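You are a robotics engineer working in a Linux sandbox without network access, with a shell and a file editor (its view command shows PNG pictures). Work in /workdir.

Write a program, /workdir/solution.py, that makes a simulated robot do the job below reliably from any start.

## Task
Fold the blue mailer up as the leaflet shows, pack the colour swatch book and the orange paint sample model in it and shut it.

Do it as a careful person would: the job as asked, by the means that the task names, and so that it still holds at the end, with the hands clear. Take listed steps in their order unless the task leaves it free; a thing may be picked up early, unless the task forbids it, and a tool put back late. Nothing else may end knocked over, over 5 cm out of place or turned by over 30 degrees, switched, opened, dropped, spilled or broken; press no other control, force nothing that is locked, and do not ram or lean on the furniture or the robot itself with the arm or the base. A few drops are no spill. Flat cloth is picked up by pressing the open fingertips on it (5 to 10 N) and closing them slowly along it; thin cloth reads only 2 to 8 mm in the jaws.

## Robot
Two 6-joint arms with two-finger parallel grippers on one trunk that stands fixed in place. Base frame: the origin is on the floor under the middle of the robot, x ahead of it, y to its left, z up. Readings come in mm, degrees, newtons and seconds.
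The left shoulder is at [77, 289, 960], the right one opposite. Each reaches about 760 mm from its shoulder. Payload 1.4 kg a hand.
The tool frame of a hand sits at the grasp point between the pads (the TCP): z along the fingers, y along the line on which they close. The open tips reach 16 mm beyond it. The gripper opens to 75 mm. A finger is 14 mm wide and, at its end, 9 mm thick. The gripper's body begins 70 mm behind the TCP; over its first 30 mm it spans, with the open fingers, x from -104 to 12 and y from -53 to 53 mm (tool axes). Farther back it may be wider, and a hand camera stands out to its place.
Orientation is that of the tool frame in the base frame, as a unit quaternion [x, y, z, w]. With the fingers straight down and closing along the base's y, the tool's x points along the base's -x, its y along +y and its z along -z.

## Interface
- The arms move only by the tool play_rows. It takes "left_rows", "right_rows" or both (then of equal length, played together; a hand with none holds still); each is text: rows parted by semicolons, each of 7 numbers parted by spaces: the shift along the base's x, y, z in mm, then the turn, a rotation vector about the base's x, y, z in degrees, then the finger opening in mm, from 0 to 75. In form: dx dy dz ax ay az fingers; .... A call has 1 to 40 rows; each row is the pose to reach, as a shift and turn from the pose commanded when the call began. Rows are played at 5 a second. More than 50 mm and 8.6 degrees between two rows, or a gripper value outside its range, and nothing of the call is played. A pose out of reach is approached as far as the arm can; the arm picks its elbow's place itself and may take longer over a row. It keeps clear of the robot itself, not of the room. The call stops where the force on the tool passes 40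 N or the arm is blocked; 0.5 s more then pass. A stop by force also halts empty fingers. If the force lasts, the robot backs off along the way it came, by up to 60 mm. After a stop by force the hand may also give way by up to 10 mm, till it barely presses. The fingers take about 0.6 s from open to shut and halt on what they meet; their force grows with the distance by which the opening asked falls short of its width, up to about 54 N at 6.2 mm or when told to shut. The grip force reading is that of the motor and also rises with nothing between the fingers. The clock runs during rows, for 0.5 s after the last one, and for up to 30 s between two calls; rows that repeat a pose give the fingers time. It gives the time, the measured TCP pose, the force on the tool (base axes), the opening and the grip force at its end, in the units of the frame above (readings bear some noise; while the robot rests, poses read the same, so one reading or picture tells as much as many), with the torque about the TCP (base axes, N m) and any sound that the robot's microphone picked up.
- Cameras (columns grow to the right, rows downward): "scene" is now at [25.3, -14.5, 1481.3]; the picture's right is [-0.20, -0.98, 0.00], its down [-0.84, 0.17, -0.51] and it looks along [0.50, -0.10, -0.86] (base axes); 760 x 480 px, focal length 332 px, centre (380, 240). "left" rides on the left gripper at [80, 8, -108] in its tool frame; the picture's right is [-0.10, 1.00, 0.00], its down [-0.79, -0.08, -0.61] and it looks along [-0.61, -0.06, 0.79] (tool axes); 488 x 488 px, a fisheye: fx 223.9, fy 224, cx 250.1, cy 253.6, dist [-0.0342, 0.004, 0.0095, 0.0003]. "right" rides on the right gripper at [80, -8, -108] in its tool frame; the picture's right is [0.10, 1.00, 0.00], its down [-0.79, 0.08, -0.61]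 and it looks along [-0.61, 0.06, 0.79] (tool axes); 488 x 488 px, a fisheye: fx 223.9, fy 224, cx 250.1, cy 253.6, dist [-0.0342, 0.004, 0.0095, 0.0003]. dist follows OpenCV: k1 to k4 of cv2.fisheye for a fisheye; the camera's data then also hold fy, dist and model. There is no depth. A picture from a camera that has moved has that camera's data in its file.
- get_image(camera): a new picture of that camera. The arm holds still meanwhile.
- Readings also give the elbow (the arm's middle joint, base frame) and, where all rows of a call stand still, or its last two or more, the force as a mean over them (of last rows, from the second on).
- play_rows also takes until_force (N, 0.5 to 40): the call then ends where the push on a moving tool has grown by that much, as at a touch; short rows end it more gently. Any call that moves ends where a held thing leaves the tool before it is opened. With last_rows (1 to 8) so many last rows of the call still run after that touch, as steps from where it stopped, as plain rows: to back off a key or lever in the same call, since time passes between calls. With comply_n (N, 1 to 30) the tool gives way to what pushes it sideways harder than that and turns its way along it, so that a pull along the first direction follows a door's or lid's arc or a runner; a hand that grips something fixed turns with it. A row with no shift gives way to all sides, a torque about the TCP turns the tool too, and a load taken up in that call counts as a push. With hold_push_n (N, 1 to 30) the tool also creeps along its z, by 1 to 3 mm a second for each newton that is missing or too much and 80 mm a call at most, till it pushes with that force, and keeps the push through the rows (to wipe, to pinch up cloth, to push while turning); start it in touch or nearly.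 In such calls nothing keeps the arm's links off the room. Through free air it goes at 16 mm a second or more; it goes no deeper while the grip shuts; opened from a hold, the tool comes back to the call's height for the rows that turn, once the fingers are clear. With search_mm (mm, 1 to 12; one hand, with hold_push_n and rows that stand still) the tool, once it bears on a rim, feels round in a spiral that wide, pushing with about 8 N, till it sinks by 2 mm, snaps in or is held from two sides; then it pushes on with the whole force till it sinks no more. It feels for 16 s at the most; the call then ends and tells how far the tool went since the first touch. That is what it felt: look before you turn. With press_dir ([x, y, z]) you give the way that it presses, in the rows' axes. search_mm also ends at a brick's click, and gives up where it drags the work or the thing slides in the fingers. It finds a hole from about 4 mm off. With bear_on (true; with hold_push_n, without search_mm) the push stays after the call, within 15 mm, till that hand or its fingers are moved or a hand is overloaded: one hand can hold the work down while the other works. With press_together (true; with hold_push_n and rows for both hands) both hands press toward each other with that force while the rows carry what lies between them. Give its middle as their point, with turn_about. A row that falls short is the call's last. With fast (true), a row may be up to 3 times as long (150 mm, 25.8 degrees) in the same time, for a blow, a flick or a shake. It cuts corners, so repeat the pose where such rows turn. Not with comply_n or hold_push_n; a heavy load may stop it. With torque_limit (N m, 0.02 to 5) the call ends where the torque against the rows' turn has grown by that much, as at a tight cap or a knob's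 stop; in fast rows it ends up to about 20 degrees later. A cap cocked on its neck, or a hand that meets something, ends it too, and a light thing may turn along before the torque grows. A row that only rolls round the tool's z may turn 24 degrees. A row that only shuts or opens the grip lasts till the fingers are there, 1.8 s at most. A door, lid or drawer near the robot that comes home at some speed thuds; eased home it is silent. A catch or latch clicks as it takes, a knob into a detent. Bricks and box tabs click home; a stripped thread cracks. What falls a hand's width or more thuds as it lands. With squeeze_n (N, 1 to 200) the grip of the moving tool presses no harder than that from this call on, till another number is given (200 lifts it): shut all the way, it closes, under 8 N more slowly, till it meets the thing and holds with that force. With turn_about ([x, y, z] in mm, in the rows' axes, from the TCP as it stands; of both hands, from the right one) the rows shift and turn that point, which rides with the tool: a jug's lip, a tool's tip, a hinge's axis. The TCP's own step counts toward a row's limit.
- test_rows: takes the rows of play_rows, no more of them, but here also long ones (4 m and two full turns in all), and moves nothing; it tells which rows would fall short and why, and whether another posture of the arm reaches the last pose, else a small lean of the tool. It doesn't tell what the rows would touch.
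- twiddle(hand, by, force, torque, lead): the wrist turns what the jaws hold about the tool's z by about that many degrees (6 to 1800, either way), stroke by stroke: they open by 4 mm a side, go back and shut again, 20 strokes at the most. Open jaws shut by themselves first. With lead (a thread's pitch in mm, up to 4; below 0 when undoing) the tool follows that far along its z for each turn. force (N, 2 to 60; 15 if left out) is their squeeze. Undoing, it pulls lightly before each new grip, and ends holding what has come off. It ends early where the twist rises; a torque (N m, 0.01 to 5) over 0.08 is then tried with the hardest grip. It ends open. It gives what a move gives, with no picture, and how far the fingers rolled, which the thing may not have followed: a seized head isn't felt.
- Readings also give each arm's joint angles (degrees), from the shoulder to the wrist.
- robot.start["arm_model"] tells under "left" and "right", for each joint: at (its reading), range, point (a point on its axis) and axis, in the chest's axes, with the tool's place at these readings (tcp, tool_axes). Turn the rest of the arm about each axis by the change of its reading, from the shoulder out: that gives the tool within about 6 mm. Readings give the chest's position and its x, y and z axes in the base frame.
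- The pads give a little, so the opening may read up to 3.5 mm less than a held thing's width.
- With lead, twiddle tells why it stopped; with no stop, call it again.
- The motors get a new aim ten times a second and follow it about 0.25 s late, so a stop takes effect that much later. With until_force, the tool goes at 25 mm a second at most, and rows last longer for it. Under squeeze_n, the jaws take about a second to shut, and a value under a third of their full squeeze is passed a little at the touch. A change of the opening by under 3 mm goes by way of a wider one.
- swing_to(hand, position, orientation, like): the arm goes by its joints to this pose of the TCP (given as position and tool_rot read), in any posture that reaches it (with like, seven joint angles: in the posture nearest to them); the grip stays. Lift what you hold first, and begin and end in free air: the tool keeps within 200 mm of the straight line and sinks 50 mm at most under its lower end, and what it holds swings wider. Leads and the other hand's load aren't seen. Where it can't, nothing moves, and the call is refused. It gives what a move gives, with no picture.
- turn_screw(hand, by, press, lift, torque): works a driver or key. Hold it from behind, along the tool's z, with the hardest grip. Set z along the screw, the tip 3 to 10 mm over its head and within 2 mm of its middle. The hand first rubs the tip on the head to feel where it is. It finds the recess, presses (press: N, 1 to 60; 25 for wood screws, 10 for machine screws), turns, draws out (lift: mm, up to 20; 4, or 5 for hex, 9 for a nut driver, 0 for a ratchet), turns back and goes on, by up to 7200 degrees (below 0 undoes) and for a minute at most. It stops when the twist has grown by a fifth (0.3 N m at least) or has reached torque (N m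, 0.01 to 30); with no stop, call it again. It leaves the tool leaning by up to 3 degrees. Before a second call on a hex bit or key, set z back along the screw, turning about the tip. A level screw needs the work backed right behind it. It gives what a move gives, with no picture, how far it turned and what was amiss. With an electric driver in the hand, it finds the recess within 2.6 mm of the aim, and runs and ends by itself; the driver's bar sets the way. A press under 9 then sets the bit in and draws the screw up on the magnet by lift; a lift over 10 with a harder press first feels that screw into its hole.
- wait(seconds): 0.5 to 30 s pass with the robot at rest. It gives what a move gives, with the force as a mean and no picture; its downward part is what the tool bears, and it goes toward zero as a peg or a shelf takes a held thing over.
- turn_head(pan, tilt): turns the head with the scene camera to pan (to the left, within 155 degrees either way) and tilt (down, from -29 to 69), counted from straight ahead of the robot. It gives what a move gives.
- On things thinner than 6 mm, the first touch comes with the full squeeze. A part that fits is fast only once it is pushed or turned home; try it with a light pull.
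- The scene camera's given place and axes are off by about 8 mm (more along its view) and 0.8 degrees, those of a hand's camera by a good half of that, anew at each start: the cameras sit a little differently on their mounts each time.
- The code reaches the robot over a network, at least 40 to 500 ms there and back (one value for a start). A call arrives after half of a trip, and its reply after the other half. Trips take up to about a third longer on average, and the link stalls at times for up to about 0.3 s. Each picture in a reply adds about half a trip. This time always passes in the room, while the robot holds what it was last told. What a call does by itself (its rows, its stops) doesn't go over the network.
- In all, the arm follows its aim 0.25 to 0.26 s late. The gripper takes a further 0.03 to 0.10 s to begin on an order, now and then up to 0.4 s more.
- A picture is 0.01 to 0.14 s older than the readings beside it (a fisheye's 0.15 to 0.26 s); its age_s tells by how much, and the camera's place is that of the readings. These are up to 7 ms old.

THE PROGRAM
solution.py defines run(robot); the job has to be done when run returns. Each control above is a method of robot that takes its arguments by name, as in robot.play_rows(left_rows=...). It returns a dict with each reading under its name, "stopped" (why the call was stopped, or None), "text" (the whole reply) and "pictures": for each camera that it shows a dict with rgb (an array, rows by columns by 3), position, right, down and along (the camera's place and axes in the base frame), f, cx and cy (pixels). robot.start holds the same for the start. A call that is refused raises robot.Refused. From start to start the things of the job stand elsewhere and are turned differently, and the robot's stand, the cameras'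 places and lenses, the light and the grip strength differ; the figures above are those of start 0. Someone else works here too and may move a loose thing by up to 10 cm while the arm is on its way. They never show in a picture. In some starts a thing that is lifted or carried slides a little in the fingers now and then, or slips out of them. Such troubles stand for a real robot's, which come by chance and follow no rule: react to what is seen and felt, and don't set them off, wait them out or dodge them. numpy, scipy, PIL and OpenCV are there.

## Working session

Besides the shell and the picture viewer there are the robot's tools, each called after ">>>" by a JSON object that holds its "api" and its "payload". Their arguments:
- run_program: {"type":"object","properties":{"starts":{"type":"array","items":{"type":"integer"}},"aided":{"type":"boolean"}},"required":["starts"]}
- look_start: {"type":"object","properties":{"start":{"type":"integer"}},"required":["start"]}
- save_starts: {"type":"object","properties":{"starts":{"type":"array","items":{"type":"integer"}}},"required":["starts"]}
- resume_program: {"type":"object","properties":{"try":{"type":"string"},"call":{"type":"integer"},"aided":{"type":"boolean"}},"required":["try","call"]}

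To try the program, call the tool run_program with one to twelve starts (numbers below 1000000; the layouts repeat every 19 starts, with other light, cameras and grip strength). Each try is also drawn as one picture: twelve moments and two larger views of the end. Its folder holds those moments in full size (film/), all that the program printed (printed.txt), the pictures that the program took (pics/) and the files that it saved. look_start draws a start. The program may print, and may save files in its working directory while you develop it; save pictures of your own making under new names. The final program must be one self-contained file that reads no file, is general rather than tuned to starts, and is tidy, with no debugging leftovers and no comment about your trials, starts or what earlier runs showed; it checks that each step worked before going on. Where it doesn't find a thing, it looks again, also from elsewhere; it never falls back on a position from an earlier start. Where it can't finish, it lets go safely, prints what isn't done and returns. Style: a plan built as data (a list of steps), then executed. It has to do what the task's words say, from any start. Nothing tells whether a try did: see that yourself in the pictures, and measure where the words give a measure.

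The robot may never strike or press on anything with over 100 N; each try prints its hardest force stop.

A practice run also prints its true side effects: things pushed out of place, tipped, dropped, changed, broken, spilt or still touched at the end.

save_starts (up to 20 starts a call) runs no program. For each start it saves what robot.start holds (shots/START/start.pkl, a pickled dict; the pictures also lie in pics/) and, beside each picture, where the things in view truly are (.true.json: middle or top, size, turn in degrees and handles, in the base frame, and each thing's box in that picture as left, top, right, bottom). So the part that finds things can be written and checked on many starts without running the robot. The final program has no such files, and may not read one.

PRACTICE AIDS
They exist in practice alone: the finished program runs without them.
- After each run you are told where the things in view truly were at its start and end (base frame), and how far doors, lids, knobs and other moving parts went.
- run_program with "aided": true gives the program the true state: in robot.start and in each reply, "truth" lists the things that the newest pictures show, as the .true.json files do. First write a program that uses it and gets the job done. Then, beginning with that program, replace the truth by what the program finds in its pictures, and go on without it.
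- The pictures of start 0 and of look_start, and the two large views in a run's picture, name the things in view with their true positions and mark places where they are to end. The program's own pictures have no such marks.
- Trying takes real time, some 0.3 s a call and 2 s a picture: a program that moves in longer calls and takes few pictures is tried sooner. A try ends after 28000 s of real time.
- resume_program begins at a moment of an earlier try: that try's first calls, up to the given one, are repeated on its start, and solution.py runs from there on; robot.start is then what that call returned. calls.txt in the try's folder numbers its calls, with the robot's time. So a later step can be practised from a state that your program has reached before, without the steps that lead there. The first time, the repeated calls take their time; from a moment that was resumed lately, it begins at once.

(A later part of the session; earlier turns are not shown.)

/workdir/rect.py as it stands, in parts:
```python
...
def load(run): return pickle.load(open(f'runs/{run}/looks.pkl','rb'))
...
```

```bash
cd /workdir; cat dev.py; cat tr.py fl.py
```

```text
"""development hooks: truth, logging, dry runs"""
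import glob, copy, os, re, sys, pickle, contextlib, traceback, json
from job import *
np.set_printoptions(precision=1, suppress=True, linewidth=200)
TRUE = {'front': 'front wall', 'back': 'back wall', 'lid': 'lid', 'flap': 'tuck flap'}
SHORT = {'front': 'F', 'back': 'B', 'lid': 'lid', 'flap': 'fl'}
for s in HANDS:
    for a, b, c in (('front ear', 'front ear', 'fe'), ('back ear', 'back ear', 'be'), ('outer', 'outer wall', 'o'), ('top', 'wall top', 't'), ('inner', 'inner wall', 'i'), ('wing', 'lid wing', 'w')):
        TRUE[f'{s} {a}'] = f'{s} {b}'; SHORT[f'{s} {a}'] = s[0] + c
LAY={0:((473,72,-33),(483,-290),(714,-79),238),1:((414,288,150),(344,-154),(650,-18),212),2:((333,200,-67),(428,-204),(657,-66),209),3:((411,312,-73),(467,-37),(689,52),234),4:((452,178,-66),(565,-257),(734,-140),292),5:((428,197,-106),(488,-260),(702,-92),234),6:((481,114,-77),(439,-228),(740,8),330),7:((377,293,-120),(530,-124),(724,-44),228),8:((421,258,-178),(321,-143),(689,-2),202),9:((462,254,-53),(515,-42),(730,40),234),10:((439,159,-115),(492,-192),(702,-120),244),11:((512,85,43),(438,-191),(756,-76),273),12:((490,245,-73),(508,-141),(766,65),340),13:((310,294,-123),(444,-134),(666,17),190),14:((427,276,-70),(468,-93),(724,100),292),15:((366,271,-47),(305,0),(586,8),177),16:((379,108,-80),(571,-200),(695,-162),292),17:((429,126,138),(391,-288),(650,-120),190),18:((461,132,-63),(504,-222),(740,-56),324)}
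def ints(v): return ' '.join('%.0f' % x for x in v)
import act
_wr=act.within_reach; NUDGED={}
def wr(hand,aim):
    out=_wr(hand,aim); d=np.linalg.norm(rotvec(out.axes@aim.axes.T))+np.linalg.norm(out.tip-aim.tip)
    if d>3:
        w=[t.name+':%d'%t.lineno for t in traceback.extract_stack() if t.filename.endswith('job.py')][-2:]; k=' '.join(w); NUDGED[k]=max(NUDGED.get(k,0),round(d))
    return out
act.within_reach=wr
import job as job_, plan
NAMES = {'book': 'colour swatch book', 'model': 'orange paint sample model'}
class Hooks:
    def __init__(s, robot):
        s.dry = getattr(robot, 'dry', False) is True; s.truth = {}; s.log = []; s.n = 0; s.looks = []
        s.heed(robot.start); s.marks = {}; s.resumed = None
        if not s.dry and robot.start['t'] > 5:
            best = []
            for f in sorted(glob.glob(f'/workdir/runs/*_start{start_number()}/marks2.pkl')):
                best += [(abs(m['reading']['t'] - robot.start['t']) + sum(abs(np.array(m['reading'][h + '_position']) - robot.start[h + '_position']).sum() for h in HANDS), f, m) for m in pickle.load(open(f, 'rb')).values()]
            e, f, m = min(best, key=lambda b: b[0]); print('resumed', f, m['step'], m['n'], 'off', round(e, 1))
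            s.__dict__.update({k: v for k, v in m.items() if k != 'truth'}); s.robot, s.reading, s.resumed = robot, robot.start, m['step']
            s.truth = {**m['truth'], **s.truth}; s.belief.locked = {k: v for p in plan.PLAN[:[p.name for p in plan.PLAN].index(m['step'])] for k, v in p.locks.items()}; return
        super().__init__(robot)
        if s.dry:
            s.tell(); _, tr, lf, ed = LAY[start_number() % 19]; s.site = Site(ed, lf[0] - 8, vec(*tr))
            job_.match_item = lambda v, c, name, *a: (s.find_item(name), 1); job_.find_site = lambda *a: s.site
    def tight(s, score):
        if score < -3: NUDGED['tight ' + [t.name+':%d'%t.lineno for t in traceback.extract_stack() if t.filename.endswith('job.py')][-1]] = round(score)
    def command(s, hand, way, pose=None): return super().command(hand, way._replace(press=0) if s.dry else way, pose)
    def heed(s, r):
        for t in r.get('truth') or []: s.truth[t['name'].replace('blue mailer ', '')] = t
    def call(s, control, **k):
        r = super().call(control, **k); s.n += 1; s.heed(r)
        s.log.append((control, k, {a: b for a, b in r.items() if a != 'pictures'}))
        if control == 'get_image' and not s.dry: s.last_pic = r['pictures'][k['camera']]
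        for l in r.get('text', '').split('\n'):
            if re.search('click|sound|heard|thud|crack|microph', l): print(s.n, 'SOUND', l[:100])
        if r.get('stopped') and 'left the tool' not in r['stopped']: print(s.n, 'STOP', r['stopped'][:75])
        return r
    def true_state(s):
        m = s.truth['blue mailer']; return vec(*m['centre'][:2], m['yaw']), {k: s.truth[v]['now'] for k, v in TRUE.items() if v in s.truth}
    def tell(s):
        p, a = s.true_state(); b = s.belief; b.assume(Belief.PLACE, p, vec(.4, .4, .35)); b.assume(Belief.HEIGHT, 741.25, .1)
        for k, v in a.items(): b.assume(Belief.CREASE[k], v, .6)
    def view(s, camera):
        if s.dry: s.n += 1; s.robot.r['t'] += 2; return type('V', (), dict(name='scene', given=np.eye(4)))
        v = super().view(camera); b = s.belief
        s.looks.append(dict(n=s.n, cam=camera, pic=s.last_pic, mean=b.mean.copy(), cov=b.cov.copy(), mount=dict(b.mount), nominal=b.nominal, locked=dict(b.locked), truth=dict(s.truth), reading={k: x for k, x in s.reading.items() if k not in ('pictures', 'truth', 'text')}))
        return v
    def posted(s, camera, old):
        b = s.belief; s.looks[-1].update(post=b.mean.copy(), share=b.share); jump = s.where(camera).at - old if camera in HANDS else vec(0)
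        off = {k: (b.angles[k], v) for k, v in s.true_state()[1].items() if abs(b.angles[k] - v) > 9 and b.spread(k) < 4 and not ('ear' in k and s.crease(k.split()[0] + ' outer') > 80)} if 'blue mailer' in s.truth else {}
        if b.share < .66 or abs(jump).max() > 10 or off: print(s.n, 'look', camera, '%.2f' % b.share, f'[{ints(jump)}]', *[f'{SHORT[k]}~{x:.0f}/{v:.0f}' for k, (x, v) in off.items()])
    def look(s, camera):
        s.track()
        if s.dry: return s.view(camera)
        old = s.where(camera).at if camera in HANDS else 0; k = len(s.looks); super().look(camera)
        if len(s.looks) > k + 1: print(s.n, 'FALLBACK')
        else: s.posted(camera, old)
    def look_along_ridge(s, hand):
        if s.dry: return s.view(hand)
        super().look_along_ridge(hand); s.looks[-1].update(post=s.belief.mean.copy(), share=s.belief.share)
    def find_mailer(s, *a):
        if s.dry: s.tell() if a else 0; return s.view('scene')
        v = super().find_mailer(*a); s.posted('scene', 0); return v
    def find_item(s, name, *a):
        if s.dry: t = s.truth[NAMES[name]]; return vec(*t['centre'][:2], t['yaw'])
        p = super().find_item(name, *a); t = s.truth.get(NAMES[name])
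        if t and abs(p[:2] - t['centre'][:2]).max() > 20: print(s.n, 'item off', name, ints(p[:2] - t['centre'][:2]))
        return p
    def shows(s, *a): return s.dry or super().shows(*a)
    def holds(s, *a): return s.dry or super().holds(*a)
    def recover(s, creases):
        s.note('BEFORE'); s.view('scene'); super().recover(creases); s.note('AFTER')
    said = {}
    def note(s, tag, hand=None):
        if s.dry: return print(' ', re.sub(r'np.int32\((\d+)\)', r'\1', tag)) if tag.startswith('station') and os.environ.get('V') else None
        if tag.startswith('station'): return
        out = f'{s.n} {tag}'; p, a = s.true_state() if 'blue mailer' in s.truth else (s.belief.place, s.belief.angles)
        if hand:
            f = s.belief.pose[:3, :3].T @ s.reading.get(hand + '_mean force', s.reading[hand + '_force'])
            out += f' {hand[0]}[{ints(s.where(hand).at)}] F[{ints(f)}] op{s.opening(hand):.0f}'
        if 'blue mailer' in s.truth:
            d = s.belief.pose[:2, :2].T @ (p[:2] - s.belief.place[:2]); m = s.truth['blue mailer']
            out += f' err[{ints(d)} y{wrap(p[2] - s.belief.place[2]):.0f}]' + (f' z{m["centre"][2] - 741:.0f} t{m["tilt"]}' if m['tilt'] or m['centre'][2] > 743 else '')
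        ch = {k: v for k, v in a.items() if abs(v - s.said.get(k, 0)) > 2.5 or tag.isupper() and abs(v) > 2.5}; s.said = {**s.said, **ch}
        out += ' | ' + ' '.join(f'{SHORT[k]}={v:.0f}' for k, v in ch.items())
        if tag in ('END', 'SET', '== swatch book', '== paint sample') and s.truth:
            for n in NAMES.values():
                t = s.truth[n]; out += f' {n[:3]}[{ints(out_of(place_frame(p), vec(*t["centre"])))} y{wrap(t["yaw"] - p[2]):.0f} t{t.get("tilt")}]'
        if tag in ('== survey', 'found', 'AFTER'): out += f' at {ints(p)} site {ints([s.site.front, s.site.back, *s.site.tray])}'
        print(out)
    def mark(s, step):
        if s.dry: return
        s.wait(.5); m = copy.deepcopy({k: v for k, v in s.__dict__.items() if k not in ('robot', 'log', 'looks', 'marks', 'last_pic', 'resumed', 'reading')})
        s.marks[s.n] = dict(m, step=step, reading={k: v for k, v in s.reading.items() if k not in ('pictures', 'truth', 'text')})
    def save(s):
        pickle.dump(s.marks, open('marks2.pkl', 'wb')); print('marks', ' '.join(f'{m["step"]}:{n}' for n, m in s.marks.items()).replace('left ', 'l').replace('right ', 'r'))
        pickle.dump(s.log, open('log.pkl', 'wb')); pickle.dump(s.looks, open('looks.pkl', 'wb'))
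def start_number(): return int(os.environ.get('ST') or re.findall(r'start(\d+)', os.getcwd())[-1])
def whole(j, last=None):
    names = [p.name for p in plan.PLAN]
    for step in plan.PLAN[names.index(j.resumed or 'survey'):names.index(last or 'lid') + 1]:
        j.mark(step.name)
        def action(job, *a):
            try: step.action(job, *a)
            except Trouble as e:
                print('TROUBLE', [f'{t.name}:{t.lineno}' for t in traceback.extract_tb(e.__traceback__)[1:4]])
                if job.dry: raise RuntimeError(e)
                raise
            job.note('-- ' + step.name)
        ok = plan.carry_out(j, step._replace(action=action)); j.note('== ' + step.name)
        if not ok: print('GAVE UP', step.name); break
        j.belief.locked.update(step.locks)
    j.mark('end'); j.back_off(); j.wait(30); j.view('scene'); j.note('END')
def main(robot, last=None, cls=Job):
    j = type('Dev', (Hooks, cls), {})(robot); NUDGED.clear()
    if j.dry: whole(j, last); return print('  nudged', NUDGED) if NUDGED else None
    with open('log.txt', 'w', buffering=1) as o, contextlib.redirect_stdout(o):
        try: whole(j, last)
        except BaseException as e:
            print('FAILED', repr(e)[:200], [f'{t.name}:{t.lineno}' for t in traceback.extract_tb(e.__traceback__)[1:]])
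            try: j.note('END'); j.view('scene')
            except BaseException: pass
        finally:
            print('t', j.reading['t'], NUDGED); j.save()
            if not os.environ.get('SEE'): robot.turn_head(pan=150, tilt=-25)
"""tr.py RUN/START a b : the truth call by call"""
import pickle,sys
from dev import *
run=sys.argv[1].replace('/','_start'); a,b=map(int,sys.argv[2:4]); L=pickle.load(open(f'runs/{run}/log.pkl','rb')); T={}; said={}
M=pickle.load(open(f'runs/{run}/looks.pkl','rb'))
for n,(c,k,r) in enumerate(L,1):
    for t in r.get('truth') or []: T[t['name'].replace('blue mailer ','')]=t
    if a<=n<=b:
        m=T['blue mailer']; p=vec(*m['centre'][:2],m['yaw']); ang={s:T[v]['now'] for s,v in TRUE.items() if v in T}
        l=[l for l in M if l['n']<=n and 'post' in l][-1]; B=Belief(); B.mean=l['post']
        out=f'{n} {c[:4]} {ints(p)} t{m["tilt"]}'
        for h in HANDS:
            if h+'_rows' in k or k.get('hand')==h:
                ax=Rotation.from_quat(r[h+'_tool_rot']).as_matrix(); q=solve_joints(h,r[h+'_position']+TIP*ax[:,2],ax)[0]+B.offsets(h); tip,ax=hand_pose(h,q)
                out+=f' {h[0]}[{ints(out_of(place_frame(p),tip))}] op{r[h+"_opening"]:.0f} F[{ints(spin(-Z*p[2])@r[h+"_force"])}]'
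        ch={s:v for s,v in ang.items() if abs(v-said.get(s,0))>2}; said.update(ch)
        print(out,'|',' '.join(f'{SHORT[s]}={v:.0f}' for s,v in ch.items()))
import pickle,glob,sys,numpy as np
for pat in sys.argv[1:]:
  for f in sorted(glob.glob(f'runs/{pat}_start*/log.pkl')):
    L=pickle.load(open(f,'rb')); T={}; rows=[]
    for c,k,r in L:
        for t in r.get('truth') or []: T[t['name'].replace('blue mailer ','')]=t
        if 't' in r and all(n in T for n in ('tuck flap','lid','left lid wing','right lid wing','front wall')): rows.append([r['t']]+[T[n]['now'] for n in ('tuck flap','lid','left lid wing','right lid wing','front wall')])
    a=np.array(rows)
    if not len(a) or a[:,2].max()<85 or a[:,1].max()<101: continue
    dt=np.diff(a[:,0],prepend=a[0,0]); i=np.flatnonzero((a[:,1]>100))[0]; j=np.flatnonzero(a[:,2]>45)[0]; k=np.flatnonzero(a[:,2]>58)[0]
    print(f[5:-8],'flapmax %.0f t>120 %.0f t>130 %.0f at45 %.0f at58 %.0f'%(a[:,1].max(),dt[a[:,1]>120].sum(),dt[a[:,1]>130].sum(),a[j,1],a[k-1,1]),'wings %.0f %.0f > %.0f %.0f'%(*a[i,3:5],*a[-1,3:5]),'F %.0f>%.0f'%(a[i,5],a[-1,5]),'final lid %.1f flap %.1f'%(a[-1,2],a[-1,1]))
```

```bash
cd /workdir; export OMP_NUM_THREADS=1 OPENBLAS_NUM_THREADS=1; cat > fl2.py <<'E'
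import pickle,glob,sys,numpy as np
for pat in sys.argv[1:]:
  for f in sorted(glob.glob(f'runs/{pat}_start*/log.pkl')):
    L=pickle.load(open(f,'rb')); T={}; rows=[]
    for c,k,r in L:
        for t in r.get('truth') or []: T[t['name'].replace('blue mailer ','')]=t
        if 't' in r and all(n in T for n in ('tuck flap','lid')): rows.append([r['t']]+[T[n]['now'] for n in ('tuck flap','lid')])
    a=np.array(rows)
    if not len(a) or a[:,1].max()<101: continue
    i=np.flatnonzero((a[:,1]>100))[0]; out=[]; last=None
    for r in a[i:]:
        if r[2]>70: break
        if last is None or abs(r[1:]-last).max()>1.5: out.append('%.0f:%.0f/%.0f'%(r[0]-a[i,0],r[2],r[1])); last=r[1:]
    print(f[5:-8],' '.join(out),'=> %.0f'%a[-1,2])
E
timeout 200 python3 fl2.py 046; grep -n "def astride" -A22 ways.py; grep -n "def shutting" -A14 ways.py; sed -n 1,30p ways.py
```

```text
046_start135 0:5/111 2:8/119 4:12/120 5:16/121 6:25/120 8:34/117 9:44/116 20:44/112 22:51/112 23:48/112 24:51/111 26:56/109 28:65/103 30:68/102 31:66/104 => 91
046_start140 0:11/107 2:11/119 3:13/123 4:21/124 6:26/123 8:34/123 19:46/113 20:51/113 23:54/112 25:65/110 28:68/104 29:68/102 => 91
046_start141 0:6/110 3:7/120 4:9/121 6:14/120 7:23/121 9:24/126 11:31/126 12:37/125 25:44/123 28:41/120 29:47/120 31:53/120 34:60/121 37:62/120 => 91
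046_start143 0:6/105 2:10/119 4:11/125 5:14/125 7:24/124 9:30/122 10:35/119 10:44/118 23:40/117 24:42/115 27:54/111 28:62/112 => 92
046_start145 0:3/105 2:9/116 4:11/122 6:15/124 7:26/123 8:29/120 9:39/117 10:46/117 22:47/114 23:51/114 25:46/111 26:47/110 27:54/110 29:60/110 31:64/104 33:66/100 => 91
046_start146 0:5/100 2:9/116 4:11/119 5:14/119 7:24/120 9:30/120 10:38/120 21:40/117 23:42/116 25:45/113 26:46/111 27:54/110 29:61/106 31:68/101 => 92
046_start147 0:5/112 2:8/120 4:9/122 5:13/126 7:20/128 8:22/127 8:28/126 10:36/126 20:34/121 21:39/121 22:46/121 24:41/120 25:44/119 26:52/118 27:60/117 30:63/119 31:66/112 => 91
046_start148 0:3/107 2:7/120 5:12/121 7:16/120 8:14/122 10:27/124 11:27/119 12:32/119 14:38/117 17:40/116 19:42/121 20:41/123 26:38/129 29:29/127 30:30/125 31:38/124 34:35/122 36:41/122 37:50/121 39:59/124 42:62/123 43:67/123 => 82
046_start149 0:5/112 2:9/124 4:9/127 5:14/126 6:23/125 7:26/123 8:39/118 9:47/118 21:49/115 25:52/113 26:62/111 => 92
046_start150 0:6/112 2:8/121 4:10/123 6:14/120 7:22/123 8:24/122 9:34/119 10:43/118 22:45/116 23:48/116 26:45/114 27:48/114 28:56/113 30:62/109 33:68/106 => 91
046_start152 0:4/112 2:8/118 3:10/119 4:14/119 6:26/124 7:26/120 9:35/124 11:42/123 13:44/122 21:43/126 24:41/126 25:43/124 27:36/123 28:37/121 29:48/121 31:57/119 33:59/125 35:61/115 => 91
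046_start158 0:4/117 2:8/120 4:10/116 5:15/119 6:25/119 8:33/118 9:42/117 20:48/114 23:46/112 24:52/111 25:55/110 27:64/109 => 91
113:def astride(option, back, lid, flap, spare=0):
114-    """One fingertip on the flap and one on the lid: the gap between them sets the angle of the flap."""
115-    frames, tilt = panel_frames({'back': back, 'lid': lid, 'flap': flap}), np.clip(back + lid - 124, -8, 30)
116-    front, normal = into(frames['flap'], (0, 250, -CARD / 2)), frames['lid'][:3, 2]
117-    gap = (into(frames['lid'], (0, 212, -CARD / 2)) - front) @ normal / (spin(tilt * X) @ Y @ normal)
118-    return over_lid(option, tilt, front, min(gap + spare, 75), 1)
119-
120-
121-def shutting(option, lid, press=0, gap=75):
122-    """The rear fingertip on the lid, the front one clear of the front wall."""
123-    return over_lid(option, -4, into(panel_frames({'back': 90, 'lid': lid})['lid'], (0, 171, -CARD / 2)), gap, -1, press)
124-
125-
126-def backstop(option, press=0):
127-    """Shut fingers that stand on the table before the front wall."""
128-    toward, turn = option
129-    return Way(vec(0, -54.5 - 6.9 * abs(cos(toward)), .6), leaning(toward, 48, toward + turn), 0, press)
130-
131-
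132-def overlook(hand, middle, frames):
133-    """The pose, in the base frame, from which a hand's camera sees the table round a point."""
134-    top = max(into(matrix, PANELS[name].corners)[:, 2].max() for name, matrix in frames.items())
135-    reach = middle[:2] - arm_root(hand)[:2]
121:def shutting(option, lid, press=0, gap=75):
122-    """The rear fingertip on the lid, the front one clear of the front wall."""
123-    return over_lid(option, -4, into(panel_frames({'back': 90, 'lid': lid})['lid'], (0, 171, -CARD / 2)), gap, -1, press)
124-
125-
126-def backstop(option, press=0):
127-    """Shut fingers that stand on the table before the front wall."""
128-    toward, turn = option
129-    return Way(vec(0, -54.5 - 6.9 * abs(cos(toward)), .6), leaning(toward, 48, toward + turn), 0, press)
130-
131-
132-def overlook(hand, middle, frames):
133-    """The pose, in the base frame, from which a hand's camera sees the table round a point."""
134-    top = max(into(matrix, PANELS[name].corners)[:, 2].max() for name, matrix in frames.items())
135-    reach = middle[:2] - arm_root(hand)[:2]
from act import *

# ---------------------------------------------------------------- hand poses of the folds
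# Poses at one side of the mailer are worked out for its left side; Way.on mirrors them.

SCOOP = 47  # a finger at this angle slides in under a raised edge
HOLD, LID_HOLD = 13, 11  # the forces with which a hand keeps the mailer on the table
# Creases spring back to about 0.6 of the angle that they were held at, so they are bent well beyond square.
FRONT_FOLD, BACK_RAISE, BACK_FOLD, EAR_FOLD, WING_FOLD = 150, 104, 152, 146, 152
FLAP_RAISE, FLAP_FOLD, LID_BROKEN, LID_TUCKED, LID_SEATED = 83, 114, 48, 66, 80
LID_DEPTH = 100
UPRIGHT = 94
BACKSTOP_OFF = vec(-40, -50, 35)
OFF_LID = 6  # a hand in the mailer leans this far from the lid
LID_BACK = -12  # this takes the wing out of the way of the hand at the back ear
WALL_LOW = 70  # walls that lean out this far lift their ears clear of the rising side
GRIP = {'front': 25, 'lid': 87, 'flap': 28}  # how far from the crease the fingertips hold
WALL_GRIP, LID_GRIP, FLAP_GRIP = GRIP.values()


def straddle(hinge, inside, lean, gap, press=0):
    """One fingertip on the card inside a crease, the other one beyond the panel's edge."""
    return hinge.way(-inside, CARD / 2 + hinge.corner, 90 + lean, gap, press, pad=1)


def handle_ways(hinge):
    return [straddle(hinge, 9, -2, 75), straddle(hinge, 9, -2, 75).but(55 * Z), straddle(hinge, 5, 38, 56),
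            hinge.way(hinge.width + 12, 4, SCOOP, 40, pad=-1), hinge.way(hinge.width + 14, 30, SCOOP, 40, pad=-1),
            hinge.grip(SCOOP, hinge.width - 20)]
```

```bash
cd /workdir; grep -h "seen \|== lid" runs/046_start*/log.txt runs/043_start*/log.txt | cut -c1-120; grep -n FLAP_FOLD *.py | grep -v "^final\|^solution\|^old"; cat ed.py build.py; awk 'length>130 {print FILENAME":"FNR": "length}' geo.py eye.py act.py ways.py job.py plan.py
```

```text
579 seen 85 r[1 -38 137] F[2 0 -2] op74 err[-7 8 y1] | 
583 == lid err[-9 4 y1] | 
516 seen 84 r[0 -41 138] F[-0 -1 -2] op75 err[-8 -0 y1] | 
519 == lid err[-9 -4 y0] | 
509 seen 82 l[5 -33 136] F[0 1 -1] op75 err[-4 2 y1] | 
513 == lid err[-0 0 y0] | 
507 seen 85 r[-3 -48 136] F[1 -0 -1] op75 err[8 3 y-0] | 
511 == lid err[6 1 y-0] | 
533 seen 86 l[-1 -36 142] F[1 -0 -2] op74 err[-1 10 y0] | 
536 == lid err[1 6 y0] | 
549 seen 85 r[1 -45 134] F[0 -1 -2] op74 err[-3 -1 y2] | 
553 == lid err[-7 -7 y1] | 
518 seen 83 l[2 -36 136] F[0 -1 -0] op74 err[6 0 y-1] | 
521 == lid err[11 -4 y-1] | 
613 seen 83 l[1 -27 133] F[-0 -0 -1] op75 err[-6 9 y2] | lid=82 fl=95
617 == lid err[-5 11 y2] | 
510 seen 85 r[-4 -45 137] F[0 -1 -1] op75 err[6 6 y-0] | 
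513 == lid err[5 2 y-0] | 
504 seen 84 l[1 -40 138] F[-2 -2 -0] op75 err[-6 7 y1] | 
507 == lid err[-3 3 y1] | 
492 seen 84 l[3 -36 138] F[-1 -0 -2] op75 err[11 2 y-1] | 
495 == lid err[12 -2 y-1] | 
500 seen 84 l[-2 -43 134] F[-1 -1 -1] op74 err[4 8 y-0] | 
504 == lid err[6 1 y-1] | 
584 seen 83 l[1 -40 135] F[-2 -1 -2] op75 err[4 7 y-0] | 
587 == lid err[8 5 y-0] | 
539 seen 83 l[3 -42 135] F[1 0 -1] op75 err[-6 -2 y-0] | 
542 == lid err[-5 -5 y-1] | 
506 seen 84 r[-3 -42 138] F[1 0 -1] op75 err[2 9 y0] | 
510 == lid err[1 3 y0] | 
530 seen 84 l[1 -43 137] F[-1 -1 -1] op75 err[2 9 y-1] | 
533 == lid err[6 1 y-1] | 
587 seen 84 l[-1 -44 134] F[-1 -1 -1] op74 err[-1 6 y1] | 
591 == lid err[2 2 y0] | 
509 seen 85 r[1 -44 134] F[3 0 0] op75 err[0 1 y1] | 
513 == lid err[-1 -1 y0] | 
536 seen 85 r[1 -36 134] F[1 0 -1] op75 err[2 2 y1] | 
540 == lid err[1 1 y1] | 
573 seen 83 l[2 -34 140] F[0 -1 -0] op75 err[-8 6 y2] | 
576 == lid err[-6 4 y2] | 
629 seen 93 l[3 -42 137] F[3 1 -0] op75 err[9 4 y-2] | 
632 == lid err[12 -1 y-2] | 
e2.py:5:("""        self.expect('flap', FLAP_FOLD - 5, 5.5)
e2.py:9:""","""        self.expect('flap', FLAP_FOLD - 5, 5.5)
e2.py:30:        self.expect('flap', FLAP_FOLD + 7, 4)
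e2.py:33:        self.expect('flap', FLAP_FOLD + 7, 5)
e2.py:60:sub('ways.py',("FLAP_RAISE, FLAP_FOLD, LID_TUCKED, LID_SEATED = 83, 114, 66, 80","FLAP_RAISE, FLAP_FOLD, LID_BROKEN, LID_TUCKED, LID_SEATED = 83, 114, 48, 66, 80\nLID_DEPTH = 100"))
job.py:644:        for angle in steps(self.crease('flap') - 12, FLAP_FOLD, 14):
job.py:646:        self.rests['flap'] = .62 * FLAP_FOLD
job.py:647:        self.expect('flap', FLAP_FOLD - 5, 5.5)
job.py:670:            self.ease(hand, astride(option, 90, angle, FLAP_FOLD).on(hand))
job.py:673:        self.expect('flap', FLAP_FOLD + 7, 5)
ways.py:10:FLAP_RAISE, FLAP_FOLD, LID_BROKEN, LID_TUCKED, LID_SEATED = 83, 114, 48, 66, 80
ways.py:378:        poses = [astride(option, 88, *pair) for pair in ((0, 45), (0, FLAP_FOLD), (30, FLAP_FOLD), (LID_TUCKED, FLAP_FOLD))]
def sub(f,*pairs):
    s=open(f).read()
    for a,b in pairs:
        assert s.count(a)==1,(f,s.count(a),a[:60]); s=s.replace(a,b)
    open(f,'w').write(s)
def cut(f,a,b,new):
    s=open(f).read(); i=s.index(a); j=s.index(b,i) if b else len(s); open(f,'w').write(s[:i]+new+s[j:])
"""joins the modules into final.py"""
import re,ast,collections
HEAD='''"""Folds the blue mailer as the leaflet shows, packs the swatch book and the paint sample in it, and shuts it.

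The mailer is a tree of panels. Its place and creases, and the errors of the cameras and the soft arms, are estimated
by fitting the panels' edges to pictures. Each fold is a series of hand poses in the mailer's frame; before it, the
mailer is carried to where both arms reach those poses. PLAN, at the end, lists the steps and what each has to leave.
"""
'''
out=[HEAD]
for m in 'geo eye act ways job plan'.split():
    t=open(m+'.py').read()
    t=re.sub(r'^from \w+ import \*\n\n?','',t,flags=re.M)
    t=t.replace("    def note(self, tag, hand=None):\n        pass\n\n","")
    t=re.sub(r'^ *self\.(note|tight)\(.*\n','',t,flags=re.M)
    out.append(t.strip('\n')+'\n'+('\n\n' if m!='plan' else ''))
s=''.join(out); open('final.py','w').write(s); tree=ast.parse(s)
names=collections.Counter(re.findall(r'[A-Za-z_]\w*',s))
print(len(s.split('\n')),'lines; longest',max(map(len,s.split('\n'))),'>130:',sum(len(l)>130 for l in s.split('\n')))
defs=[n.name for n in ast.walk(tree) if isinstance(n,(ast.FunctionDef,ast.ClassDef))]+[n.id for n in ast.walk(tree) if isinstance(n,ast.Name) and isinstance(n.ctx,ast.Store)]+[a.asname or a.name for n in ast.walk(tree) if isinstance(n,(ast.Import,ast.ImportFrom)) for a in n.names]
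print('once:',sorted({d for d in defs if names[d]==1}))
for f in ast.walk(tree):
    if isinstance(f,ast.FunctionDef):
        st={n.id for n in ast.walk(f) if isinstance(n,ast.Name) and isinstance(n.ctx,ast.Store)}|{a.arg for a in f.args.args}; ld={n.id for n in ast.walk(f) if isinstance(n,ast.Name) and isinstance(n.ctx,ast.Load)}
        if st-ld-{'_','self'}: print('unused in',f.name,st-ld-{'_','self'})
geo.py:154: 138
ways.py:237: 131
job.py:187: 242
job.py:213: 131
job.py:219: 141
job.py:224: 134
job.py:340: 136
job.py:513: 141
job.py:571: 134
job.py:715: 133
```

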